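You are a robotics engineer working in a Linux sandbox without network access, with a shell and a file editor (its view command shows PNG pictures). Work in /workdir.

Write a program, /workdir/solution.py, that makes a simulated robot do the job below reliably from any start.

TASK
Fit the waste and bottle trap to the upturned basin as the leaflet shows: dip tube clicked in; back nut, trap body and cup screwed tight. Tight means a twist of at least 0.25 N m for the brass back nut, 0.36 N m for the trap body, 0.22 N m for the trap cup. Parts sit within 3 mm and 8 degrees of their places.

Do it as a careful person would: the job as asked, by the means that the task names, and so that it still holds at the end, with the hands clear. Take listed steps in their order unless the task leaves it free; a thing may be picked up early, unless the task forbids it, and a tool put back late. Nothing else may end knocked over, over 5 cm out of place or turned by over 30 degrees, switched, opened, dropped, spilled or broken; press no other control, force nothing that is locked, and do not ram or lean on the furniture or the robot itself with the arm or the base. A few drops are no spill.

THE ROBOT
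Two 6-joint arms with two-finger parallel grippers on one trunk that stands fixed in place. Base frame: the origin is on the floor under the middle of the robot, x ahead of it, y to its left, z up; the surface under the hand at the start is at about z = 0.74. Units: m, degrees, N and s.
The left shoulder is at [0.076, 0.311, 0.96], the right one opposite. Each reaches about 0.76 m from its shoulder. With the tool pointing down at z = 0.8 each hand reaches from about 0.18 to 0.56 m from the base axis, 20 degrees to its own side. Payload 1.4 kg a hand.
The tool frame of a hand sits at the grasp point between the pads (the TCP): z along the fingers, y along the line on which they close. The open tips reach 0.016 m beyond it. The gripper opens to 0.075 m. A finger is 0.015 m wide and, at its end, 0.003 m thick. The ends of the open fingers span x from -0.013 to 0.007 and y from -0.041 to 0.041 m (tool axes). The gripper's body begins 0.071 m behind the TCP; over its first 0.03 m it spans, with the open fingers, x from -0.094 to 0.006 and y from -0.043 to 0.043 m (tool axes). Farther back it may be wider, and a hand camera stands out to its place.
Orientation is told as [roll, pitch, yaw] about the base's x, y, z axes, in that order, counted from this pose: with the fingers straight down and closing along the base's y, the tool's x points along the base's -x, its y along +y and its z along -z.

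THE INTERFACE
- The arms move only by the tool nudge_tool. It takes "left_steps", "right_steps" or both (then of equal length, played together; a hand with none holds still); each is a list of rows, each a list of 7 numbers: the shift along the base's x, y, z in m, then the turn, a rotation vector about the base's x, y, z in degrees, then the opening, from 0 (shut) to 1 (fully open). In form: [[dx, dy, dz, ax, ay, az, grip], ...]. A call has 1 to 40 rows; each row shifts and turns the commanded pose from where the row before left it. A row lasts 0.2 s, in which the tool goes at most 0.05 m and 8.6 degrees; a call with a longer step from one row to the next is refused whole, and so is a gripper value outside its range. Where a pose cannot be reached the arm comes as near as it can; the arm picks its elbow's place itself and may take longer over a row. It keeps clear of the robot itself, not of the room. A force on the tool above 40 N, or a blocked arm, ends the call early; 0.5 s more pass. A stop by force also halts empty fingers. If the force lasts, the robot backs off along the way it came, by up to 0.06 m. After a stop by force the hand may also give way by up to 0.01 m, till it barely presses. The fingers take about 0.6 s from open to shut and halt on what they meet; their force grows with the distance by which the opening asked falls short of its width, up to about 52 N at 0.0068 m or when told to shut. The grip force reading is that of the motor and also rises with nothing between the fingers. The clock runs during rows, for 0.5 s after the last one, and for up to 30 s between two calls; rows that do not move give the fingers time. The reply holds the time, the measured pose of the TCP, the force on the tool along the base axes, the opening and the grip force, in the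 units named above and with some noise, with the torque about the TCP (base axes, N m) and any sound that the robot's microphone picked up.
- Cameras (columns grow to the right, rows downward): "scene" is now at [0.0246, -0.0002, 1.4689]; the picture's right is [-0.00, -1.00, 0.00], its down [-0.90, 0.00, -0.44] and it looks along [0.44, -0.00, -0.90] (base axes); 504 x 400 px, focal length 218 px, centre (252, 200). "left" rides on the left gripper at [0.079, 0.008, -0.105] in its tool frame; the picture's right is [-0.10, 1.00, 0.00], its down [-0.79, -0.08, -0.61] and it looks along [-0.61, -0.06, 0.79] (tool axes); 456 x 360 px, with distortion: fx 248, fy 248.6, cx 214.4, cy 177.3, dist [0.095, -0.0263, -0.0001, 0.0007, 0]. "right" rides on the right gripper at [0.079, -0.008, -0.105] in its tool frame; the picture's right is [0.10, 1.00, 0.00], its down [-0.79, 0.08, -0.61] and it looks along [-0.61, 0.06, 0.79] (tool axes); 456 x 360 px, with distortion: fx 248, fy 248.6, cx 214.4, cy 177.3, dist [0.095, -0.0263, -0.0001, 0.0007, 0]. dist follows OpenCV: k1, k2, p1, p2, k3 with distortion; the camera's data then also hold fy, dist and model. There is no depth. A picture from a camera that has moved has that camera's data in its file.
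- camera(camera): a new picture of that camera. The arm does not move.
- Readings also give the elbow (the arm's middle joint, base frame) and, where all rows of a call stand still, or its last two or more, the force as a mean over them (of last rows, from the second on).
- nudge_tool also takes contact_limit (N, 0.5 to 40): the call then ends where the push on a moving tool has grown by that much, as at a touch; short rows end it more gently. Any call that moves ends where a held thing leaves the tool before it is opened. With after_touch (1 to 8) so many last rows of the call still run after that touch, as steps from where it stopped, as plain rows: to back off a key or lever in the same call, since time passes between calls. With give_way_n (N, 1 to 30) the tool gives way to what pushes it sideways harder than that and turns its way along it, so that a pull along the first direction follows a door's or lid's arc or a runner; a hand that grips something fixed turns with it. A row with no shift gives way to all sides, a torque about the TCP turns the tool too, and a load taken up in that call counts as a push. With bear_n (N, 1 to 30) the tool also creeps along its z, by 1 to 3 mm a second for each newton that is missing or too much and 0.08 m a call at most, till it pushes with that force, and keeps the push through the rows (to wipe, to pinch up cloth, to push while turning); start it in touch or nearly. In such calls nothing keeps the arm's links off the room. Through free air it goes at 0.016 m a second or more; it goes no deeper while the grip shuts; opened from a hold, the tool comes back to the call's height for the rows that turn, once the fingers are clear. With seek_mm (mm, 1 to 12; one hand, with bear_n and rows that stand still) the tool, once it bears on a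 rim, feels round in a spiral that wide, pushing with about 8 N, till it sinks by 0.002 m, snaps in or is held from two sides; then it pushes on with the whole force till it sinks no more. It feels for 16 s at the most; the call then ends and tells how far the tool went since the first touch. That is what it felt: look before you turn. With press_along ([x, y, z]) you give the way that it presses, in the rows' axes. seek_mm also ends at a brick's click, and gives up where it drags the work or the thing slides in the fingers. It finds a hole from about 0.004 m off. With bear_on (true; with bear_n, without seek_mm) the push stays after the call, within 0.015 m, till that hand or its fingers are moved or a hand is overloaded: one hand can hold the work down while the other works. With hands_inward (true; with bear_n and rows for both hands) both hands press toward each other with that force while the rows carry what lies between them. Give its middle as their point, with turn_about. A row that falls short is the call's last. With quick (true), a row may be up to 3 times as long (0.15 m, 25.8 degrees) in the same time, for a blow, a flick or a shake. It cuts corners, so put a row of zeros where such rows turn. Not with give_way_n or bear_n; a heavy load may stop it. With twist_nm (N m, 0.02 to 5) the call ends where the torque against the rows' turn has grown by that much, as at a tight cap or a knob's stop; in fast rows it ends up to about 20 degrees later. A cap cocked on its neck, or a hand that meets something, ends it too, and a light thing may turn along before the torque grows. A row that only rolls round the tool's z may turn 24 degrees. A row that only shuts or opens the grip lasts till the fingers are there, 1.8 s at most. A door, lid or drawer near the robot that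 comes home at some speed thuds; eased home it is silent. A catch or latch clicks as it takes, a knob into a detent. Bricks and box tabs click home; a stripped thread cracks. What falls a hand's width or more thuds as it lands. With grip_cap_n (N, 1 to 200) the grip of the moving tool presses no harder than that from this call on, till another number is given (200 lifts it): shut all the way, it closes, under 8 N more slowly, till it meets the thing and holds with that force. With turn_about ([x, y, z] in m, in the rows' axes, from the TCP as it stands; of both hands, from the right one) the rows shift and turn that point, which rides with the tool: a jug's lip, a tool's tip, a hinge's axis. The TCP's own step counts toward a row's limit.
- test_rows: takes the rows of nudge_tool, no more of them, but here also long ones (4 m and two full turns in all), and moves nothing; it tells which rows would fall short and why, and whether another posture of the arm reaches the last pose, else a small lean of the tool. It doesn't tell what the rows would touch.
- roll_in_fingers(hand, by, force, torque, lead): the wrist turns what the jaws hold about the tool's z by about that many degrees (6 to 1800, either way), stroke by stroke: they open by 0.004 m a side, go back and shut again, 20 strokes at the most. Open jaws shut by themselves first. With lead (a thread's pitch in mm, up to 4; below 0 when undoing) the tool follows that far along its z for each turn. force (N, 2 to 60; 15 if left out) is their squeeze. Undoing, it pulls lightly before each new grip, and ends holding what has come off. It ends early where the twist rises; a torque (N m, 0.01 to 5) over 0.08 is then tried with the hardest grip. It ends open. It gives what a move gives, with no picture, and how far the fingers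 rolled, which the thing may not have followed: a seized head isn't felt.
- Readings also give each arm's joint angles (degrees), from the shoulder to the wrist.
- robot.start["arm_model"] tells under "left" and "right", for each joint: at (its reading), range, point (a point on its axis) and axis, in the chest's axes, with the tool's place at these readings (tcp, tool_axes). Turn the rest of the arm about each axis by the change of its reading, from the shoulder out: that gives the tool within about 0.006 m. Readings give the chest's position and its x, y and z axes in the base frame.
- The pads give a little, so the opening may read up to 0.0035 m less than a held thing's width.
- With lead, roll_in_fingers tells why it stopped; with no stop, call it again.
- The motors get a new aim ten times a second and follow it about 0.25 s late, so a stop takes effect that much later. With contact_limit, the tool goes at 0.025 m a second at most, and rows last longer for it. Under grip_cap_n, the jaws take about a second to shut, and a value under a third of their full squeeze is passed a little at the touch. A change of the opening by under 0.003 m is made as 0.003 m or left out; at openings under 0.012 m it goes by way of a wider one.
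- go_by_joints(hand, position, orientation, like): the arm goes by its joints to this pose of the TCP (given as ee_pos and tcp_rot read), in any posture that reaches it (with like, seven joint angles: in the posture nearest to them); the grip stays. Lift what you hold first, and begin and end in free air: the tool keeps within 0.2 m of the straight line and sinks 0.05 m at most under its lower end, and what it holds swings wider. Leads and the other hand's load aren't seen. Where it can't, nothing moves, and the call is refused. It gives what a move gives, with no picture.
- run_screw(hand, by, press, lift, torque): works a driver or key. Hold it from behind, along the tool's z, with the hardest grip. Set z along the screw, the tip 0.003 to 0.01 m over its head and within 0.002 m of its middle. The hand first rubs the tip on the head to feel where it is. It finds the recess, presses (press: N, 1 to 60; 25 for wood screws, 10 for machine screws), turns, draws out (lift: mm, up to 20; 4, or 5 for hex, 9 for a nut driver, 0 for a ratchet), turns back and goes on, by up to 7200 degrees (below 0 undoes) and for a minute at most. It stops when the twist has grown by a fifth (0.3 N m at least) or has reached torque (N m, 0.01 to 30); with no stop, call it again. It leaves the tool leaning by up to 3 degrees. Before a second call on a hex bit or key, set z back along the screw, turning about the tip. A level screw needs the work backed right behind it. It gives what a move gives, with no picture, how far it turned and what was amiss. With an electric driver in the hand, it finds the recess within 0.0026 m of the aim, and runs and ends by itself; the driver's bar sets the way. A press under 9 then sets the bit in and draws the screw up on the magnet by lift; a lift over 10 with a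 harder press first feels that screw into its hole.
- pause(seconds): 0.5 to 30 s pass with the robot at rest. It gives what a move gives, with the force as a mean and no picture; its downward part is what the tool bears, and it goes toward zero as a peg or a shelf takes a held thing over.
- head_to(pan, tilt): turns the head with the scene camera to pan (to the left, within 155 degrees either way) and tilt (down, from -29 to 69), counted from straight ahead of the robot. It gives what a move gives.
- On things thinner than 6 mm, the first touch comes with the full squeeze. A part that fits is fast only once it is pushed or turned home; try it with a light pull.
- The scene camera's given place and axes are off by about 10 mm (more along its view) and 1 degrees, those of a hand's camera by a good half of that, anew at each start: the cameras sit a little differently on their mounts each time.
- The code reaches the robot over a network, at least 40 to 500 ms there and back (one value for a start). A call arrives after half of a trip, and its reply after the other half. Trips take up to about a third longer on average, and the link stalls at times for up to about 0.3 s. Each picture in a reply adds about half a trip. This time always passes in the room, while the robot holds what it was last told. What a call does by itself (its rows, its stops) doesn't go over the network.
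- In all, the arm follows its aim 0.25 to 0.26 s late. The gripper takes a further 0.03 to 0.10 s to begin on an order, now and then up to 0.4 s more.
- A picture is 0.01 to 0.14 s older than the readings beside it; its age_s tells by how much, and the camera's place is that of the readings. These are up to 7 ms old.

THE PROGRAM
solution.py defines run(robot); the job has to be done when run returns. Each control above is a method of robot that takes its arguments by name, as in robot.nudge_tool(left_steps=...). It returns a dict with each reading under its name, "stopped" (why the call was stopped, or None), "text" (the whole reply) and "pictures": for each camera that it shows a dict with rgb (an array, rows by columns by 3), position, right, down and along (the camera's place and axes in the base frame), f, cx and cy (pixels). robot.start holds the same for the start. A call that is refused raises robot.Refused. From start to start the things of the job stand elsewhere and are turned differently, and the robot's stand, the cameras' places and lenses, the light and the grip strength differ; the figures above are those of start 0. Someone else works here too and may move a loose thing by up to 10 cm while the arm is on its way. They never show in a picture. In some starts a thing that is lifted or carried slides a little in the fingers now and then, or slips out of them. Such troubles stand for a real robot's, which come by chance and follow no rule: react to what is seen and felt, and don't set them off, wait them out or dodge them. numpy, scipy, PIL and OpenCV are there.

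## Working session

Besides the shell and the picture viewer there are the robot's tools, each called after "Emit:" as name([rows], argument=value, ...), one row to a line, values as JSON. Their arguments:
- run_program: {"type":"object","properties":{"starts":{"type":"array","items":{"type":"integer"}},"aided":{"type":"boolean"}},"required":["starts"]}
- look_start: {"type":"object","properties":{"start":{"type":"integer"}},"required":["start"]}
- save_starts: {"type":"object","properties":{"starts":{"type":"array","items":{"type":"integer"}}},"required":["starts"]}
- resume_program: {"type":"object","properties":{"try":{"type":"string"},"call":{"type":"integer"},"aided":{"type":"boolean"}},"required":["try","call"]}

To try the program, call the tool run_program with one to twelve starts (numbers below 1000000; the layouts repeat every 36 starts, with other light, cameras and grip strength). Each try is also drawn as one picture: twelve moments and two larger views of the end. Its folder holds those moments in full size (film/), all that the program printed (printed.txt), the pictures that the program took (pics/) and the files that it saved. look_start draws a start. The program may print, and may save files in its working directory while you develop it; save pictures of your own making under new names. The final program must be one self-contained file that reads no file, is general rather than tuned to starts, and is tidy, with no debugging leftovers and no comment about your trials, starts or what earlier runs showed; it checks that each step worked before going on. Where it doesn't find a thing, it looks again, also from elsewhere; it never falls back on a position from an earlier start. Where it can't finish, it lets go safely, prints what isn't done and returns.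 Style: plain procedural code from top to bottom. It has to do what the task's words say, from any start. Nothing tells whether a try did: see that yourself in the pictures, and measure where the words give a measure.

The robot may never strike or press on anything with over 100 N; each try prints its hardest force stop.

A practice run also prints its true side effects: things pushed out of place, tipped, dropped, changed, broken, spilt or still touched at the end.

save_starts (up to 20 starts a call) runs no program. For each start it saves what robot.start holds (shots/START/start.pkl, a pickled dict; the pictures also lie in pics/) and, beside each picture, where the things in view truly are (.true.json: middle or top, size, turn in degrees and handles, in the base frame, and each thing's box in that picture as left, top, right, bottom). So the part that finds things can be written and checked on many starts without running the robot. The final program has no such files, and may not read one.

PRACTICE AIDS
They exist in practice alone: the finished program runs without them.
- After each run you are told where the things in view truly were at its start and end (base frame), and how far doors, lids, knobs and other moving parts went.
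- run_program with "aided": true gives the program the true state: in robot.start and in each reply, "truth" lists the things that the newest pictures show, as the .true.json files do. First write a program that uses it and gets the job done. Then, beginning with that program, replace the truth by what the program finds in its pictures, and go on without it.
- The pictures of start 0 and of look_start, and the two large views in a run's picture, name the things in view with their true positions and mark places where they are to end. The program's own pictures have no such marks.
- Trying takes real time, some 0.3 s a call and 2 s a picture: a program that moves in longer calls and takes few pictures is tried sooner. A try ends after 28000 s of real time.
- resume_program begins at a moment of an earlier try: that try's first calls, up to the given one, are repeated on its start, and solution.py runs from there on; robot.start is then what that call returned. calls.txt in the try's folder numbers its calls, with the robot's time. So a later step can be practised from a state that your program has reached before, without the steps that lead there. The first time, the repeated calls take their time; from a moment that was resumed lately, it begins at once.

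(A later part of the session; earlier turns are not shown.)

```bash
cd /workdir; cat src/s7_fit.py
```

```text
# ---------------------------------------------------------------- fitting

THREAD_START = dict(nut=0.8545, body=0.8685, cup=0.93)
PITCH = 0.0024
TIGHT = dict(nut=0.25, body=0.36, cup=0.22)
TWIST_AIM = dict(nut=0.5, body=0.6, cup=0.42)


def sight_stack(view, span):
    """Find the waste's axis again: by its bore, or by the last part that is screwed to it."""
    key = next((key for key in ('body', 'nut') if key in S['fitted']), None)
    if not key:
        return sight_waste(view, span)
    (c, A), close, middle = S['things'][key], span < CLOSE, HEIGHT[key] * 0.8
    poses = [(c, A @ yawed(yaw)) for yaw in ((0,) if span < 0.05 else (0, -20, 20))]
    others = [(SHAPE[kind(k)], *S['things'][k]) for k in ['waste', *S['fitted']] if k not in (key, 'tube')]
    fit = locate(view, key, poses, span, (0.015, [1.5, 1.5, 5], 0.0007 if close else 0.006), others,
                 SHAPE['trap' if 'tube' in S['fitted'] else key])
    found = fit['match'] > 0.35 and fit['seen'] > 30
    if found:
        trust = 0 if close else (fit['match'] + 0.3) * min(1, fit['seen'] / 80)
        note_axis(view, fit['c'] + fit['A'][:, 2] * middle, SEAT[key] + middle, trust, fit['A'][:, 2])
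        S['things'][key] = S['things'][key][0], yawed(yaw_of(fit['A'][:, 0]))
    say('  stack', view['n'], '%.2f %d' % (fit['match'], fit['seen']), mm(S['things'][key][0] - c), 'raw', mm(fit['c'] - c), 'lean %.1f' % lean_of(fit['A'][:, 2]))  # dev
    return found


def find_stack_again(hand):
    say(' find stack again')  # dev
    for reach, side in ((0.26, 0), (0.26, 50), (0.3, -50)):
        view = look_at(hand, S['things']['waste'][0], reach, side, 30)
        if view and sight_stack(without_load(view), 0.12):
            return
    raise RuntimeError('the waste was not found again')


def without_load(view):
    if view['hand'] not in S['held']:
        return view
    _, c, A = S['held'][view['hand']]
    covered = shadow(view, held_shape(view['hand']), view['p'] + view['R'] @ c, view['R'] @ A)
    return dict(view, free=view['free'] * (1 - cv2.dilate(covered, np.ones((5, 5)))))


def viewpoint(hand, heading):
    """A pose close over the stack from which the camera sees its top past the held part."""
    key, c, A = S['held'][hand]
    shifts = np.stack(combine(np.arange(-0.07, 0.021, 0.01), np.arange(-0.06, 0.061, 0.015), np.arange(0.024, 0.07, 0.01)), 1)
    p, R = tool_over((c, A), on_axis(TOP[key]) + shifts @ yawed(heading).T, heading)
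    R, spokes = np.tile(R, (len(p), 1, 1)), yawed(np.arange(0, 360, 30))[..., 0]
    rims = [(0.029, 0.93), (0.029, 0.9)] if 'body' in S['fitted'] else [(0.017, WASTE_TOP)]
    target = (np.vstack([on_axis(z) + r * spokes for r, z in rims]) - p[:, None]) @ R[0]
    eye, axes = S['mount'][hand]
    sight_lines = eye + (target - eye)[..., None, :] * np.linspace(0.3, 0.98, 50)[:, None]
    hidden = distance(held_shape(hand), c, A, sight_lines).min(-1) < 0.002
    v = (target - eye) @ axes.T
    hidden |= (v[..., 1] / v[..., 2] < -0.62) | (abs(target[..., 1]) > width(hand) / 2) & (v[..., 1] / v[..., 2] > -0.15)
    slant = lean_of(unit(target.mean(1) - eye) @ R[0].T)
    cost = 20 * hidden.mean(1) + 30 * np.linalg.norm(shifts, axis=1) + 0.15 * (slant - 52).clip(0)
    best = (cost + posture_cost(hand, p, R, (0,))).argmin()
    say('    viewpoint', mm(shifts[best]), 'hidden %.2f slant %.0f' % (hidden[best].mean(), slant[best])) if key in ('body', 'tube', 'blue', 'cup') else None  # dev
    return p[best], R[best]


def insist_on_grasp(hand):
    if not sits_firmly(hand):
        raise RuntimeError(f'the {S["held"][hand][0]} has slid in the fingers')


def aim(hand):
    """Hold the part over the stack and see both in one picture. Gives the heading at which to set it on."""
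    for _ in range(5):
        before = S['things']['waste'][0]
        heading = bearing(hand, before) + HEADING
        move_to(hand, *viewpoint(hand, heading))
        view = look(hand)
        tipped = check_held(hand, view)
        insist_on_grasp(hand)
        if not sight_stack(without_load(view), 0.025):
            find_stack_again(hand)
        elif apart(before, S['things']['waste'][0]) < 0.008 and tipped < 8:
            return heading
    raise RuntimeError('the waste does not stay where it is seen')


def tips_below(hand):
    """How far the fingertips reach below the foot of the part they hold."""
    tips = in_room(finger_points(width(hand)), *pose(hand))[:, 2].min()
    return max(0, held_pose(hand)[0][2] - tips)


def over_axis(hand, heading, height, inward=0.0):
    """The tool pose and the point at which the held part's foot is on the axis at this height.

    After a miss it is a little nearer or farther: that is what a picture tells least well.
    """
    inward += (0, -0.002, 0.002, 0, -0.0035, 0.0035)[S['misses'] % 6]
    foot = on_axis(height) - inward * yawed(heading)[:, 0]
    return *tool_over(S['held'][hand][1:], foot, heading), foot


def look_closely(hand):
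    """With the part right over the stack, one picture tells best how the two stand to each other."""
    view = look(hand)
    say('    truly', true_rel(kind(S['held'][hand][0]), held_pose(hand)[0][2])) if DEV['truth'] else None  # dev
    check_held(hand, view)
    sight_stack(without_load(view), 0.007)


def line_up(hand, heading, height, straight=0.0, inward=0.0):
    p, R, foot = over_axis(hand, heading, height, inward)
    come_to(hand, p, R, foot, straight, 0.6 * stroke(hand, p + UP * 0.009, R, foot, max(0, straight - 0.009)), 0.0025)
    for _ in range(2):
        look_closely(hand)
        insist_on_grasp(hand)
        p, R, foot = over_axis(hand, heading, height, inward)
        off = np.linalg.norm(held_pose(hand)[0] - foot)
        come_to(hand, p, R, foot, straight, S['line']['bias'], 0.0008)
        if off < 0.004:
            break
    spy(hand, 'lined')  # dev


def missed(how):
    S['misses'] += 1
    raise RuntimeError(how)


def lower(hand, depth, degrees=10):
    """Carry the held part down the axis; where it does not go, take it back up."""
    spiral(hand, degrees, depth)
    say('    lowered, held up %.1f w %.1f' % (held_up_by(hand) * 1e3, width(hand) * 1e3)) if held_up_by(hand) > 0.002 else None  # dev
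    if held_up_by(hand) > 0.0035:
        missed(f'the {S["held"][hand][0]} does not go down')


def round_out(hand, depth):
    """Lower a ring that is pressed oval, gently, till what it goes over has made it round."""
    steps = int(depth / 0.005) + 1
    for _ in range(steps):
        lower(hand, depth / steps, 2)
    if width(hand) < 0.054:
        missed(f'the {S["held"][hand][0]} did not go over')


def passes_step(hand, key):
    """Carry a ring down over the step in the stack. Where it does not go, it is taken back up to where it was."""
    depth = held_pose(hand)[0][2] - held_up_by(hand) - on_axis(STEP[key] - 0.01)[2]
    spiral(hand, 12, depth)
    spy(hand, 'step %.1f' % (held_up_by(hand) * 1e3))  # dev
    if held_up_by(hand) < 0.004 and check_held(hand) < 10 and lean_of(held_pose(hand)[1][:, 2]) < 10:
        return True
    spiral(hand, -12, -depth)
    return False


def ease_over(hand, key):
    """Work a ring over the step with short strokes: taken off the stack again, a soft one would fall out of the fingers."""
    heading = bearing(hand, on_axis(0)) + HEADING
    for _ in range(12):
        look_closely(hand)
        insist_on_grasp(hand)
        height = STEP[key] + np.clip(tips_below(hand) + 0.001, 0.005, 0.008)
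        come_to(hand, *over_axis(hand, heading, height, 0.001 * (key == 'blue')), 0, S['line']['bias'], 0.0008, 0.2)
        spy(hand, 'lined')  # dev
        if passes_step(hand, key):
            return
        S['misses'] += 1
    raise RuntimeError(f'the {key} does not go down')


def slide_on(hand, key):
    """Washers, the collar and the blue ring are carried all the way down: dropped, they would jam."""
    name, fresh = kind(key), not is_threaded(hand)
    if fresh:
        heading, under = aim(hand), tips_below(hand)
        line_up(hand, heading, TOP[key] + under + 0.004)
        (round_out if name in SQUEEZED else lower)(hand, under + (0.018 if name == 'blue' else 0.013))
    if name == 'blue':
        set_grip(hand, SQUEEZED[name], 45)
    if name == 'blue' or not (fresh and passes_step(hand, key)):
        ease_over(hand, key)
    rest = held_pose(hand)[0][2] - tips_below(hand) - on_axis(SEAT[key] + 0.001)[2]
    if rest > 0.001:
        spiral(hand, 10, rest)
    spy(hand, 'down')  # dev
    let_go(hand, 0.07)


def lay_red(hand):
    """The red washer is laid on the waste's top, then pushed to the middle with the fingers."""
    heading = aim(hand)
    _, c, A = S['held'][hand]
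    tilt = np.degrees(np.arctan2(-A[0, 2], -A[2, 2]))
    line_up(hand, heading, WASTE_TOP + tips_below(hand) + 0.004)
    spiral(hand, 0, 0.0035)
    let_go(hand, 0.01)
    centre_red(hand, tilt)


def centre_red(hand, tilt):
    S['grip'][hand], foot = 1.0, on_axis(SEAT['red'])
    spy(hand, 'red', 'red')  # dev
    for side in (1, -1):
        headings = bearing(hand, foot) + side * np.arange(45, 0, -5)
        p, R = pinch_pose('red', foot, headings, tilt, -0.007)
        best = (posture_cost(hand, p, R, (0, 0.03)).clip(0, 99) + np.arange(len(p)) / 2).argmin()
        go(hand, p[best] + UP * 0.03, R[best])
        come_to(hand, p[best], R[best], foot, 0.01, 0.6 * stroke(hand, p[best] + UP * 0.014, R[best], foot), 0.0015)
        set_grip(hand, 0, 6, 12)
        say('    pinched %.1f' % (width(hand) * 1e3))  # dev
        set_grip(hand, OPEN)
        lift(hand, 0.03)


def click_tube(hand):
    line_up(hand, aim(hand), SEAT['tube'] + 0.013, 0.042)
    lower(hand, 0.01)
    set_grip(hand, 0, 35)
    for force in (14, 20, 26, 32):
        spiral(hand, 0, 0.001, force)
        say('    push', force, S['reply'][hand + '_contact_force'], '%.1f' % (held_up_by(hand) * 1e3), mm(held_pose(hand)[0] - on_axis(SEAT['tube'])))  # dev
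        if 'snap' in S['heard'] or 'click' in S['heard']:
            spiral(hand, 0, -0.002)
            return let_go(hand, 0.05)
    spiral(hand, 0, -0.002)
    missed('the tube did not click in')


def start_thread(hand, key):
    """Set a threaded part on its thread and turn it, pressing, till a light pull does not lift it."""
    heading = aim(hand)
    height = WASTE_TOP + 0.003 if key != 'cup' else THREAD_START[key] + 0.004
    line_up(hand, heading, height, 0.01 * (key == 'cup'))
    spiral(hand, 12, height - THREAD_START[key] + 0.001, 2)
    spy(hand, 'on %.1f' % (held_up_by(hand) * 1e3))  # dev
    line, turns = S['line'], np.arange(5, 66, 5)
    free = np.min([ease(hand, *helix(line['p'], line['R'], line['axis'], -turns, rise)) for rise in (0, 0.04)], 0) > 5
    spiral(hand, 5 * max(2, np.cumprod(free).sum()), 0.0005, 5)
    spy(hand, 'turned')  # dev
    down, pull = held_pose(hand)[0][2], 0.011 + max(0, held_up_by(hand))
    spiral(hand, 0, -pull)
    check_held(hand)
    say('    pulled up %.1f of %.1f' % ((held_pose(hand)[0][2] - down) * 1e3, pull * 1e3))  # dev
    if held_pose(hand)[0][2] - down > 0.0065:
        missed(f'the {key} did not catch its thread')
    S['foot'] = THREAD_START[key] - 0.0005
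    spiral(hand, 0, pull - 0.002)
    let_go(hand, 0.04)
    S['things'][key] = on_axis(S['foot']), yawed(yaw_of(S['things'][key][1][:, 0]))


def screwing_posture(key):
    """The hand and tilt that give long strokes round the axis, with the first and the last heading."""
    foot, found = on_axis(SEAT[key]), []
    for hand in SIDE:
        headings = bearing(hand, foot) + np.arange(85, -86, -5)
        for tilt in range(5, 56, 5):
            p, R = pinch_pose(key, foot, headings, tilt, TIPS[key][0])
            good = np.min([ease(hand, p + UP * rise, R) for rise in (0, 0.045)], 0) > 5
            good &= room(hand, solve(hand, p, R), hand_points(OPEN), [key, 'waste', *S['fitted']])[0] > 0.012
            first, last = 17 - np.cumprod(good[17::-1]).sum() + 1, 17 + np.cumprod(good[17:]).sum() - 1
            span = headings[first] - headings[last]
            if span >= 75:
                cost = (150 - min(span, 150)) / 12 + ((tilt - 15) / 10) ** 2 + 2 * (hand not in S['out'])
                degrees = (120 if span >= 135 else 60) if key == 'nut' else min(120, span - 20)
                end = (headings[first] + headings[last] - degrees) / 2 + min(5, (span - degrees) / 2 - 2)
                found.append((cost, hand, tilt, end + degrees, end))
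    if not found:
        raise RuntimeError(f'no hand can turn the {key}')
    say(' screwing', key, '%.1f %s tilt %d from %d to %d' % min(found))  # dev
    return min(found)[1:]


def sight_screwed(view, key, close):
    """Follow a part that is on its thread: where its axis is, and how it is turned."""
    c, A = S['things'][key]
    poses = [(on_axis(S['foot']), A @ yawed(yaw)) for yaw in ((0, -15, 15) if SYMMETRY[key] else (0,))]
    fit = locate(view, key, poses, 0.012 if close else 0.025, (0.006, [1, 1, 6], 0.001 if close else 0.005), stack())
    say('    sight', view['n'], '%.2f' % fit['match'], mm(fit['c'] - c), 'z %.1f' % (S['foot'] * 1e3), true_rel(key, c[2])) if DEV.get('offs') or fit['match'] < 0.45 or np.linalg.norm(fit['c'] - c) > 0.0025 else None  # dev
    if fit['match'] > 0.3:
        middle = middle_of(key, fit['c'], fit['A'])
        note_axis(view, middle, S['foot'] + HEIGHT[key] / 2, 0 if close else fit['match'] + 0.3)
        S['things'][key] = on_axis(S['foot']), yawed(yaw_of(fit['A'][:, 0]))
    return fit['match'] > 0.3


def regrasp(hand, key, tilt, heading, bias):
    """Come down round a part on the axis and shut the fingers on it; higher, if they meet its wider foot."""
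    for _ in range(5):
        c = S['things'][key][0]
        p, R = pinch_pose(key, c, heading, tilt, TIPS[key][0] + 0.001 + S['higher'])
        come_to(hand, p, R, c, HEIGHT[key] - TIPS[key][0], bias, 0.0018)
        bias = S['line']['bias']
        if not sight_screwed(look(hand), key, True):
            lift(hand, 0.05)
            find_stack_again(hand)
            S['things'][key] = on_axis(S['foot']), S['things'][key][1]
        elif np.linalg.norm((S['things'][key][0] - c) * [1, 1, 1.5]) < 0.003:
            S['line'].update(axis=S['things'][key][0], p=p + S['things'][key][0] - c)
            if close_on(hand, key, ACROSS[key]):
                return bias
            S['higher'] = min(S['higher'] + 0.001, 0.003)
    raise RuntimeError(f'the fingers keep missing the {key}')


def tighten(hand, key, free):
    """Inch on while the twist rises. free is what it reads on the running thread."""
    set_grip(hand, 0, 45)
    twists = []
    for step in range(12):
        spiral(hand, 2.5, 0)
        twists.append(twist(hand) - free)
        if twists[-1] > TWIST_AIM[key] or step >= 5 and twists[-1] < 0.15:
            break
    say('    twist', 'free %.2f' % free, *['%.2f' % t for t in twists])  # dev
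    return twists[-1] > 1.4 * TIGHT[key]


def turn_on(hand, key, last, free, press):
    """Turn a held part as far as that heading, in stages so that the basin is not dragged round. True once it is tight."""
    while (left := wrap(heading_of(S['line']['R']) - last)) > 3:
        degrees = left / np.ceil(left / 21)
        through = spiral(hand, degrees, PITCH * degrees / 360, press, twist_nm=0.3, rest=0)
        usual = np.median(free[-12:]) if len(free) > 2 else 0.12
        if through and twist(hand) < usual + 0.15:
            free.append(twist(hand))
        elif tighten(hand, key, usual):
            return True
        elif not through:
            break
    return False


def screw(key):
    hand, tilt, first, last = screwing_posture(key)
    S['grip'][hand], bias, free, turned = opening_for(ACROSS[key]) / OPEN, None, [], 0
    while turned < 6 * 360:
        c, A = S['things'][key]
        heading = first - ((first + 10 - yaw_of(A[:, 0]) - 30) % 60 - 10) * (key == 'nut')
        p, R = pinch_pose(key, c, heading, tilt, TIPS[key][0])
        if bias is None:
            move_to(hand, p + UP * 0.04, R)
            sight_screwed(look(hand), key, False)
            p, R = pinch_pose(key, S['things'][key][0], heading, tilt, TIPS[key][0])
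            bias = 0.6 * stroke(hand, p + UP * 0.015, R, c)
        else:
            back = np.linspace(0, 1, 16)[1:]
            follow(hand, solve(hand, *helix(*pose(hand), c, back * (heading - heading_of(pose(hand)[1])), (back * 0.08).clip(0, 0.02))), rest=0)
        bias = regrasp(hand, key, tilt, heading, bias)
        c, A = held_pose(hand)
        began = heading_of(pose(hand)[1])
        tight = turn_on(hand, key, last, free, 3 * (turned == 0))
        degrees = wrap(began - heading_of(pose(hand)[1]))
        turned += max(degrees, 20)
        let_go(hand, 0)
        S['foot'] = max(SEAT[key], S['foot'] - PITCH * degrees / 360)
        S['things'][key] = on_axis(S['foot']), yawed(yaw_of(A[:, 0]) - degrees)
        if tight:
            say('  tight after %d z %.1f' % (turned, c[2] * 1e3), 'free', np.percentile(free or [0], [5, 50, 95]).round(2), 'higher', S['higher'])  # dev
            return lift(hand, 0.05)
    S['foot'], S['lost at'] = None, S['things'].pop(key)[0]
    raise RuntimeError(f'the {key} does not come tight')


def sits_at(key, level):
    """Look whether a part sits straight on the axis with its foot at this height."""
    name = kind(key)
    for hand, side in zip(sorted(S['out']) * 3, (50, -45, 0)):
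        view = look_at(hand, on_axis(level + HEIGHT[name]), 0.15, side, 50)
        if not view:
            continue
        view, poses = without_load(view), [(on_axis(level), yawed(yaw)) for yaw in range(0, SYMMETRY[name] or 1, 15)]
        fit = locate(view, name, poses, 0.012, (0.008, 5, 0.006), stack(key))
        covered = cv2.dilate(shadow(view, SHAPE[name], fit['c'], fit['A']), np.ones((3, 3))) * (name in ('body', 'tube'))
        c = fit['c']
        if key != 'cup' and sight_stack(dict(view, free=view['free'] * (1 - covered)), 0.015):
            c = placed(view)['p'] + placed(view)['R'] @ view['R'].T @ (c - view['p'])
        off = c - on_axis(level)
        good = fit['match'] > 0.3 and colour_fits(view, name, fit) and abs(off[2]) < 0.004 and lean_of(fit['A'][:, 2]) < 8
        say(' seated', key, view['n'], good, '%.2f' % fit['match'], mm(off), 'lean %.1f' % lean_of(fit['A'][:, 2]), true_rel(name, level), fit.get('dbg2') if not good else '')  # dev
        if good:
            S['things'][key] = on_axis(level), yawed(yaw_of(fit['A'][:, 0]))
            return True
    return False
```

```bash
cd /workdir; cat src/s6_handle.py src/s9_run.py
```

```text
# ---------------------------------------------------------------- taking and putting down

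def held_shape(hand):
    name = kind(S['held'][hand][0])
    oval = name in SQUEEZED and width(hand) < ACROSS[name] - 0.005
    flat = (width(hand) + (-0.0006 if name == 'red' else 0.0005)) / ACROSS[name] if oval else 1
    return [dict(s, oval=np.array([1, flat, 1])) for s in SHAPE[name]]


def held_pose(hand):
    (p, R), (_, c, A) = pose(hand), S['held'][hand]
    return p + R @ c, R @ A


def is_threaded(hand):
    """Whether a ring is held that is already round the stack."""
    key, c = S['held'][hand][0], held_pose(hand)[0]
    return key in STEP and width(hand) > 0.054 and apart(c, on_axis(0)) < 0.015 and c[2] < on_axis(TOP[key] - 0.004)[2]


def check_held(hand, view=None, deep=0.0007):
    """See how the part sits in the fingers. Gives by how many degrees it has tipped in them."""
    key, c, A = S['held'][hand]
    name, view = kind(key), view or look(hand)
    p, R = view['p'], view['R']
    own = dict(view, eye=(view['eye'] - p) @ R, axes=view['axes'] @ R)
    others = [(shape, (c1 - p) @ R, R.T @ A1) for shape, c1, A1 in stack() if apart(c1, p) < 0.05]
    pad, fit = np.array([0, 0, 0.01]), dict(match=0, c=c, A=A)
    for tips, span, deep in (((0, -3.5, 3.5), 0.006, deep), ((-8, 8, -16, 16), 0.006, 0.0015),
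                             ((0, -12, 12, -25, 25, -40, 40), 0.018, 0.005)):
        poses = [(pad + Y @ (c - pad), Y @ A) for Y in turn(np.radians(tips)[:, None] * [0, 1, 0])]
        new = locate(own, name, poses, span, ([0.004, 0.0008, 0.004], [1.5, 5, 3], deep), others, held_shape(hand))
        if new['match'] > fit['match'] + 0.02 and abs(new['c'][1] - c[1]) < (0.008 if name in DROOP else 0.004):
            fit = new
        if fit['match'] > 0.5:
            break
    seen = fit['match'] > 0.3 and colour_fits(own, name, fit)
    tipped = np.degrees(np.arccos(min(1, fit['A'][:, 2] @ A[:, 2])))
    say('  held', view['n'], '%.2f' % fit['match'], mm(fit['c'] - c), 'tip %.1f w %.1f' % (tipped, width(hand) * 1e3), '' if seen else fit.get('dbg2', 'unseen'))  # dev
    if width(hand) < S['across'] - 0.006 and not (seen and name in SQUEEZED):
        S['lost at'] = held_pose(hand)[0]
        del S['held'][hand]
        raise RuntimeError(f'the {key} slipped out of the fingers')
    if seen:
        S['held'][hand] = key, fit['c'], fit['A']
    return tipped * seen


def squeeze_for(name):
    """The opening that holds a soft ring: narrower each time it has been left behind."""
    return SQUEEZED[name] - 0.0012 * np.clip(len(S['failed']) - 1, 0, 3)


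def close_on(hand, key, across, least=0.0):
    """Shut the fingers on a part, and note how it is held."""
    name, (p, R) = kind(key), pose(hand)
    opening = max(squeeze_for(name), least) if name in SQUEEZED else 0
    if name == 'blue':  # only a slow grip stops exactly, and the fingers must still pass the tube
        set_grip(hand, opening + 0.009)
        set_grip(hand, opening, 4, 7)
    reached = set_grip(hand, opening, FORCE[name], 6)
    if min(abs(reached - across), abs(reached - (opening or across))) > 0.0045:
        say('  bad width', width(hand))  # dev
        set_grip(hand, opening_for(across))
        return False
    c, A = S['things'].pop(key)
    if name in SQUEEZED:
        A = A @ yawed(yaw_of(A.T @ R[:, 1]) - 90)
    S['held'][hand], S['across'] = (key, (c - p) @ R, R.T @ A), across
    return True


def let_go(hand, rise):
    key = S['held'][hand][0]
    S['things'][key] = held_pose(hand)
    del S['held'][hand]
    set_grip(hand, opening_for(S['across']))
    S['touched'] += 1
    if rise:
        lift(hand, rise)


def reach_down(key, grasp):
    """How far the open fingers reach below the top of a part that they are about to grasp."""
    fingers = in_room(finger_points(opening_for(grasp['across'])), *tool_at(grasp['hold'], *S['things'][key]))
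    return part_points(kind(key), *S['things'][key])[:, 2].max() - fingers[:, 2].min()


def reach_over(key):
    """Plan a move and bring the hand over the part, till the part is seen where the plan took it to be."""
    for _ in range(6):
        if key not in S['things']:
            find_again(key, S['lost at'])
        grasp, place = plan_move(key)
        hand, (c, A) = grasp['hand'], grasp['part']
        S['things'][key], S['visit'] = (c, A), S['visit'] + 1
        S['grip'][hand] = opening_for(grasp['across']) / OPEN
        p, R = tool_at(grasp['hold'], c, A)
        planned = posture_cost(hand, p, R)
        hover = p + at_height(unit(at_height(R[:, 0], 0)) * np.array([0.025, 0.012, 0])[:, None], max(0.045, reach_down(key, grasp) + 0.03))
        free = np.minimum(ease(hand, hover, np.tile(R, (3, 1, 1))) / 3, gap_to_plate(hover + R @ S['mount'][hand][0]) / 0.06)
        move_to(hand, hover[free.clip(None, 1).argmax()], R)
        if not sight(look(hand), key, 0.03):
            S['lost at'] = S['things'].pop(key)[0]
        elif (apart(S['things'][key][0], c) < 0.012 and np.linalg.norm(turn_of(S['things'][key][1] @ A.T)) < 0.2
              and posture_cost(hand, *tool_at(grasp['hold'], *S['things'][key])) < planned + 6):
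            return grasp, place
    raise RuntimeError(f'the {key} does not stay where it is seen')


def pick(key, grasp, stay):
    """Grasp a part and lift it; with stay, a ring that hangs on the stack is kept there."""
    hand, name, straight = grasp['hand'], kind(key), reach_down(key, grasp)
    p, R = tool_at(grasp['hold'], *S['things'][key])
    bias = stroke(hand, p + UP * max(0.015, straight + 0.005), R, p, np.clip(straight - 0.015, 0, 0.012))
    if not sight(look(hand), key, 0.01):
        lift(hand, 0.04)
        raise RuntimeError(f'the {key} is no longer under the hand')
    p, R = tool_at(grasp['hold'], *S['things'][key])
    fingers = in_room(finger_points(grasp['across']), p, R)
    touch = min(gap_to_ground(fingers).min(), distance(SHAPE['basin'], *S['things']['basin'], fingers).min()) < 0.0015
    S['failed'].append(R)
    for higher in (0, 0.0025):
        if come_to(hand, p + UP * (0.003 * touch + higher), R, p, straight, 0.6 * bias, 0.0014) > 0.004:
            lift(hand, 0.05)
            raise RuntimeError(f'the hand does not get down to the {key}')
        if touch:
            spiral(hand, 0, 0.0045)
        if close_on(hand, key, grasp['across'], 0 if touch else PAST_RAILS):
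            break
    else:
        lift(hand, 0.05)
        raise RuntimeError(f'the fingers missed the {key}')
    _, c, A = S['held'][hand]
    S['held'][hand] = key, c + [0, grasp['hold'][0][1] - c[1], 0], A
    if stay and is_threaded(hand):
        return
    if name == 'red' and not touch:
        go(hand, p + UP * 0.009, R, step=0.005, rest=0)
        set_grip(hand, squeeze_for(name), FORCE[name])
    over_stack = (TOP[key] + 0.02 - (p + R @ c)[2]) * (apart(p, on_axis(0)) < 0.05)
    go(hand, p + UP * max(0.05, over_stack), R, step=0.007)
    check_held(hand, deep=0.0015)
    S['failed'].pop()


def put_down(hand, c, A):
    key = S['held'][hand][0]
    p, R = tool_at(S['held'][hand][1:], c, A)
    move_to(hand, p + UP * 0.045, R)
    check_held(hand)
    p, R = tool_at(S['held'][hand][1:], c, A)
    come_to(hand, p + UP * 0.004, R, c, 0, 0.6 * stroke(hand, p + UP * 0.016, R, c), 0.0025)
    spiral(hand, 0, 0.0055)
    let_go(hand, 0.05)
    S['things'][key] = laid_flat(kind(key), *S['things'][key])


def set_aside(hand):
    """Put what a hand holds down on a free spot."""
    key, c, A = S['held'][hand]
    S['things'][key] = held_pose(hand)[0], np.eye(3)
    _, grasp, *place = plan_shift(key, [dict(hand=hand, cost=0, across=S['across'], hold=(c, A))])
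    del S['things'][key]
    if not grasp:
        raise RuntimeError(f'there is no room to put the {key} down')
    put_down(hand, *place)


def sits_firmly(hand):
    """Whether a part is still deep and straight enough in the fingers to be fitted."""
    key, c, A = S['held'][hand]
    height, tips = HEIGHT[kind(key)], ((finger_points(width(hand))[:, :3] - c) @ A[:, 2]).min()
    return height - tips > min(0.005, height / 2) and fitting_cost(hand, key, (c, A)) < 100


def take(key):
    """Get a part into a hand that can fit it, standing it up or passing it over on the way. Gives that hand."""
    for _ in range(5):
        grasp, place = reach_over(key)
        pick(key, grasp, not place)
        if not place:
            return grasp['hand']
        put_down(grasp['hand'], *place)
    raise RuntimeError(f'no good grasp of the {key} was found')


def look_for(key, place, span=0.1):
    """Look round a place on the table, and on the basin if that is near."""
    name, view, basin = kind(key), view_of(place, 0.28), on_axis(SEAT['first rubber'])
    if view and recognise(view, {key: ways_to_rest(name, place, True)}, span):
        return True
    on_basin = [(c + UP * (basin[2] - 0.006 - TABLE), A) for c, A in ways_to_rest(name, basin, True)]
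    view = apart(place, basin) < 0.2 and view_of(basin, 0.26)
    return view and recognise(view, {key: on_basin}, 0.1)


def find_again(key, last):
    """Look for a part on the waste and round its last place, then where the head sees something, then everywhere."""
    say(' find again', key)  # dev
    S['visit'] += 1
    if last is not None:
        last, on_board = at_height(last, TABLE), level_at(last) == RAIL_TOP
        for side in (50, -45, 0) if apart(last, on_axis(0)) < 0.06 else ():
            view = look_at(nearer_hands(last)[0], on_axis(TOP[key]), 0.16, side, 45)
            if view and recognise(view, {key: ways_to_hang(key)}, 0.025):
                return
        if not on_board and look_for(key, last):
            return
    overview()
    if last is not None and on_board:
        S['things'][key] = at_height(last, RAIL_TOP), np.eye(3)
        moved = follow_board()
        last = S['things'].pop(key)[0]
        if look_for(key, last, 0.04 if moved else 0.1):
            return
    everywhere = sorted(GRID[25:150:35, 60:-60:40].reshape(-1, 3), key=lambda p: apart(p, on_axis(0) if last is None else last))
    for place in likely_places()[:5] + everywhere:
        if look_for(key, place):
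            return
    raise RuntimeError(f'the {key} was not found')
# ---------------------------------------------------------------- the job

LIES_UNDER = dict(body='red', cup='blue')  # a ring that a miss with the next part may knock off its seat


def begin(robot):
    S.clear()
    S.update({'robot': robot, 'reply': robot.start, 'out': set(SIDE), 'sent': {}, 'lead': {}, 'grip': {}, 'mount': {},
              'told mount': {}, 'errors': {hand: 0 * ERROR_SCALE for hand in SIDE}, 'head shift': np.zeros(3),
              'sightings': [], 'visit': 0, 'touched': 0, 'surveyed': False, 'things': {}, 'held': {}, 'fitted': [],
              'foot': None, 'lost at': None, 'board': (UP * 0.5, np.eye(3)),
              'clutter': [(np.zeros(GRID.shape[:2]), WASTE_TOP)]})
    for hand in SIDE:
        view, (p, R) = make_view(robot.start['pictures'][hand]), read_pose(hand)
        S['sent'][hand], S['lead'][hand], S['grip'][hand] = (p, R), np.zeros(6), 1.0
        S['told mount'][hand] = (view['eye'] - p) @ R, view['axes'] @ R
        S['mount'][hand] = find_mount(hand, [view])


def stand_back(key):
    """Get the hands off the work. A part that is not on its thread stays in the fingers."""
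    for hand in sorted(S['out']):
        if hand not in S['held']:
            set_grip(hand, max(0.068, width(hand)))
        elif S['foot']:
            let_go(hand, 0)
        X = in_room(load_points(hand), *pose(hand))
        top = np.where(apart(X, on_axis(0)) < 0.06, TOP[key] + HEIGHT[kind(key)] * (hand not in S['held']), TABLE + 0.03)
        lift(hand, max(0.005, (top + 0.02 - X[:, 2]).max()))


def set_on(hand, key):
    if key in THREAD_START:
        start_thread(hand, key)
    elif key == 'red':
        lay_red(hand)
    elif key == 'tube':
        click_tube(hand)
    else:
        slide_on(hand, key)


def try_part(key, attempt):
    """One attempt at a part, from wherever the last one left it. True once it is seen in its place."""
    if attempt:
        stand_back(key)
    knocked = attempt and key in LIES_UNDER and not S['foot'] and not sits_at(LIES_UNDER[key], SEAT[LIES_UNDER[key]])
    for hand in list(S['held']):
        check_held(hand)
        if knocked or not sits_firmly(hand) or attempt % 4 == 0:
            set_aside(hand)
    if knocked:
        refit(LIES_UNDER[key])
    dropped_on = attempt and not S['held'] and key not in S['things'] and apart(S['lost at'], on_axis(0)) < 0.03
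    if dropped_on and key in THREAD_START and sits_at(key, THREAD_START[key]):
        S['foot'] = THREAD_START[key]
    elif dropped_on and key not in ('tube', *THREAD_START) and sits_at(key, SEAT[key]):
        return True
    if not S['foot']:
        set_on(next(iter(S['held']), None) or take(key), key)
    if key in THREAD_START:
        screw(key)
    if sits_at(key, SEAT[key]):
        return True
    S['things'].pop(key, None)
    S['foot'], S['lost at'] = None, on_axis(SEAT[key])
    return False


def refit(key):
    lost_at, S['lost at'] = S['lost at'], S['things'].pop(key)[0]
    S['fitted'].remove(key)
    fit_part(key, 1)
    S['lost at'] = lost_at


def fit_part(key, first=0):
    S.update(misses=0, failed=[], higher=0.0)
    for attempt in range(first, 12):
        attempt += DEV.pop('attempt', 0)  # dev
        try:
            if try_part(key, attempt):
                S['fitted'].append(key)
                S['foot'] = None
                return
        except RuntimeError as trouble:
            say(' TROUBLE', trouble)  # dev
            checkpoint('retry ' + key)  # dev
            if str(trouble).endswith(('was not found', 'could not be fitted')):
                raise
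    raise RuntimeError(f'the {key} could not be fitted')


def clear_hands(key):
    """Let go of whatever is still held, and take the arms away."""
    for step in (lambda: stand_back(key), lambda: [set_aside(hand) for hand in list(S['held'])]):
        try:
            step()
        except RuntimeError as trouble:
            print(f'While letting go: {trouble}.')
    for hand in sorted(S['out']):
        park(hand)


def run(robot):
    begin(robot)
    try:
        survey()
        for key in SEAT:
            fit_part(key)
        print('All parts are fitted; the nut, the trap body and the cup are tight.')
    except (RuntimeError, robot.Refused) as trouble:
        left = [key for key in SEAT if key not in S['fitted']]
        print(f'Stopped: {trouble}. Not fitted: {", ".join(left)}.')
        clear_hands(left[0])
    for hand in sorted(S['out']):
        park(hand)
```

```bash
cd /workdir; cat src/s1_arm.py | sed -n 100,302p
```

```text
def forward(hand, q):
    angles = np.stack([q[..., 0], q[..., 1:4].sum(-1) - np.pi, np.pi / 2 - q[..., 4]], -1)
    R = Rotation.from_euler('ZYX', angles.reshape(-1, 3)).as_matrix().reshape(angles.shape + (3,))
    R = R @ yawed(-np.degrees(q[..., 5])) @ DOWN_POSE
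    return arm_points(hand, q)[2] + R @ ROLL_TO_TCP, R


def inverse(hand, p, R):
    centre = p - R @ ROLL_TO_TCP - SHOULDER[hand]
    swing = yaw_of(centre)
    M = yawed(-swing) @ R @ DOWN_POSE
    pitch = np.arctan2(M[..., 0, 2], M[..., 2, 2])
    pitch = np.where(pitch > 2, pitch - 2 * np.pi, pitch)
    out = np.hypot(centre[..., 0], centre[..., 1]) - 0.02 + WRIST * np.sin(pitch)
    z = centre[..., 2] + WRIST * np.cos(pitch)
    bend = np.arccos(np.clip((out ** 2 + z ** 2 - UPPER ** 2 - FORE ** 2) / (2 * UPPER * FORE), -1, 1))
    shoulder = np.arctan2(out, z) - np.arctan2(FORE * np.sin(bend), UPPER + FORE * np.cos(bend))
    elbow = bend + FORE_BEND
    lean = np.pi / 2 + np.arcsin(np.clip(M[..., 1, 2], -1, 1))
    roll = -np.arctan2(M[..., 1, 0], M[..., 1, 1])
    return np.stack([np.radians(swing), shoulder, elbow, pitch + np.pi - shoulder - elbow, lean, roll], -1)


def margin(q):
    return np.degrees(np.minimum(q - Q_LOW, Q_HIGH - q).min(-1))


def joint_error(q, errors):
    """What the joints truly differ from their readings: zero offsets and sag under the arm's weight."""
    d = np.zeros_like(q) + errors[:6]
    d[..., 1] += errors[9] * np.sin(q[..., 1])
    d[..., 2] += errors[10] * np.sin(q[..., 1] + q[..., 2] - FORE_BEND)
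    d[..., 3] += errors[11] * np.sin(q[..., 1:4].sum(-1)) * np.sin(q[..., 4])
    return d


def true_pose(hand, q, errors=None):
    errors = S['errors'][hand] if errors is None else errors
    p, R = forward(hand, q + joint_error(q, errors))
    return p + R @ errors[6:9], R


def solve(hand, p, R):
    """Joint readings at which the tool truly has this pose."""
    errors = S['errors'][hand]
    q = inverse(hand, p - R @ errors[6:9], R)
    return q - joint_error(q - joint_error(q, errors), errors)


def read_pose(hand):
    R = Rotation.from_euler('xyz', S['reply'][hand + '_tcp_rot'], degrees=True).as_matrix() @ DOWN_POSE
    return np.array(S['reply'][hand + '_ee_pos'], float), R


def joints(hand):
    return inverse(hand, *read_pose(hand))


def pose(hand):
    return true_pose(hand, joints(hand))


def width(hand):
    return S['reply'][hand + '_grip_width']


def twist(hand):
    """Torque that resists a clockwise turn about the vertical through the tool."""
    return S['reply'][hand + '_wrist_torque'][2]


# ---------------------------------------------------------------- moving

SAG = np.radians([0, -0.21, -0.17, 0, 0, 0])
FRICTION = np.radians([0.42, -0.08, 0.99, 0.86, 0.81, 0.69])
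FRICTION_PER_METRE = np.radians([0, 3.66, 0, 0, 0, 0])
STIFFNESS = np.array([80, 80, 80, 10, 10, 10])  # N m per radian
LEAST_MOVE = np.radians([1.0, -1.2, 1.5, -1.5, 1.5, 1.5])


def send(hand, aims, rest=3, **options):
    """Play joint aims as rows of the tool, in whole tenths of a mm. False if the arm was stopped or fell short."""
    rows = []
    for aim in aims:
        (p0, R0), (p, R) = S['sent'][hand], forward(hand, aim)
        shift, rotation = p - p0, np.degrees(turn_of(R @ R0.T))
        n = int(max(np.linalg.norm(shift) / 0.049, np.linalg.norm(rotation) / 8.5)) + 1
        shift, rotation = np.round(shift / n, 4), np.round(rotation / n, 2)
        rows += [[*shift.tolist(), *rotation.tolist(), S['grip'][hand]]] * n
        S['sent'][hand] = p0 + n * shift, turn(np.radians(n * rotation)) @ R0
    rows += [[0, 0, 0, 0, 0, 0, S['grip'][hand]]] * rest
    S['heard'] = ''
    for first in range(0, len(rows), 40):
        reply = S['reply'] = S['robot'].nudge_tool(**{hand + '_steps': rows[first:first + 40]}, **options)
        note(reply)  # dev
        S['heard'] += reply['text']
        if reply['stopped'] or 'as far as the arm can' in reply['text']:
            S['sent'][hand], S['lead'][hand] = read_pose(hand), np.zeros(6)
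            if hand in S['held'] and 'left the tool' in reply['text']:
                check_held(hand)
            return False
    return True


def follow(hand, qs, bias=0.0, **options):
    """Go through joint postures, leading each joint by as much as friction makes it trail."""
    last, lead, aims = joints(hand), S['lead'][hand], []
    for q, extra in zip(qs, bias + 0 * qs):
        step = np.where(abs(q - last) > np.radians(0.04), q - last, 0)
        friction = FRICTION + FRICTION_PER_METRE * apart(arm_points(hand, q)[2], SHOULDER[hand])
        lead = np.where(step != 0, SAG + np.sign(step) * friction, lead)
        last = last + step
        aims.append(q + lead + extra)
    S['lead'][hand] = lead
    return send(hand, aims, **options)


def go(hand, p, R, step=0.01, **options):
    """Go in a straight line."""
    p0, R0 = pose(hand)
    v = turn_of(R @ R0.T)
    n = int(max(np.linalg.norm(p - p0) / step, np.degrees(np.linalg.norm(v)) / 6)) + 1
    u = np.arange(1, n + 1)[:, None] / n
    qs = solve(hand, p0 + u * (p - p0), turn(u * v) @ R0)
    return follow(hand, qs.clip(Q_LOW + 0.03, Q_HIGH - 0.03), **options)


def lift(hand, height):
    p, R = pose(hand)
    return go(hand, p + UP * height, R)


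def helix(p, R, axis, degrees, rises):
    """A pose turned about a vertical axis and raised."""
    Y = yawed(degrees)
    return axis + apply(Y, p - axis) + np.asarray(rises)[..., None] * UP, Y @ R


def stroke(hand, p, R, axis, straight=0.0, bias=0.0, size=1.0):
    """Rise and come down to a pose with a slight turn about a vertical axis, the last stretch straight.

    Every joint then ends a move of its own, so none sticks. Gives by how much the joints missed the pose.
    """
    rises = np.linspace(straight + 0.03 * size, 0, int(straight / 0.005) + 11)
    share = (rises - straight).clip(0) / (0.03 * size)
    for twirl in (15, 7, -7, 0):
        qs = solve(hand, *helix(p, R, axis, share * twirl * size, rises))
        if margin(qs).min() > 2:
            break
    span = qs[0] - solve(hand, p + UP * straight, R)
    way = np.sign(np.where(abs(span) > np.radians(0.3) * size, span, LEAST_MOVE))
    qs += share[:, None] * (way * np.maximum(abs(span), abs(LEAST_MOVE) * max(size, 0.5)) - span)
    p0, R0 = pose(hand)
    up = qs[rises > min(p0[2] - p[2] + 0.004, rises[0] - 0.001)][::3][::-1]
    if apart(p0, p) > 0.012 and p0[2] < p[2] + rises[0]:
        up = solve(hand, at_height(p0, p[2] + rises[0]), R0)[None]
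    follow(hand, np.vstack([up, qs[:1], qs]).clip(Q_LOW + 0.03, Q_HIGH - 0.03), bias)
    dump('strokes', (hand, qs[-1], qs[-1] - joints(hand), bias + 0 * span, span, straight, twirl, p - pose(hand)[0]))  # dev
    return qs[-1] - joints(hand)


def come_to(hand, p, R, axis, straight, bias, tolerance, size=1.0):
    """Stroke down to a pose till the hand is there, ready to go on along that axis. bias: how a like stroke missed.

    Gives how far off the hand has ended.
    """
    needs, blocked = [bias], 0
    for tries in range(8):
        bias = np.mean(needs, 0).clip(-0.025, 0.025)
        needs.append(bias + stroke(hand, p, R, axis, straight, bias, size))
        off = (pose(hand)[0] + pose(hand)[1] @ (R.T @ (axis - p)) - axis) * [1, 1, 0.6]
        say('    off', mm(off)) if np.linalg.norm(off) > tolerance and DEV.get('offs') else None  # dev
        blocked = blocked + 1 if off[2] > 0.004 else 0
        if np.linalg.norm(off) < tolerance + 0.00015 * tries or S['reply']['stopped'] or blocked == 3:
            break
    say('    OFF', mm(off), np.degrees(bias).round(1)) if np.linalg.norm(off) > tolerance + 0.00015 * tries else None  # dev
    S['line'] = dict(p=p, R=R, axis=axis, bias=np.mean(needs, 0).clip(-0.025, 0.025))
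    return np.linalg.norm(off)


def spiral(hand, degrees, depth, force=0.0, **options):
    """Go on clockwise about the axis and down it, leading the joints for a push straight down."""
    line, n = S['line'], int(max(abs(degrees) / 3.2, abs(depth) / 0.003, force / 3)) + 1
    u = np.arange(1, n + 1) / n
    p, R = helix(line['p'], line['R'], line['axis'], -degrees * u, -depth * u)
    qs = solve(hand, p, R).clip(Q_LOW + 0.02, Q_HIGH - 0.02)
    rise = (forward(hand, qs[:, None] + 1e-5 * np.eye(6))[0] - forward(hand, qs)[0][:, None])[..., 2] / 1e-5
    push = line.get('force', 0) + u * (force - line.get('force', 0))
    done = follow(hand, qs, line['bias'] - push[:, None] * rise / STIFFNESS, **options)
    line.update(zip('pR', (p[-1], R[-1]) if done else pose(hand)), force=force * done)
    S['touched'] += 1
    return done


def held_up_by(hand):
    """How far the hand is above where it was told to be."""
    return pose(hand)[0][2] - S['line']['p'][2]


def set_grip(hand, opening, force=200, rows=4):
    S['grip'][hand] = float(np.clip(opening / OPEN, 0, 1))
    send(hand, [], rest=rows, grip_cap_n=force)
    return width(hand)
```

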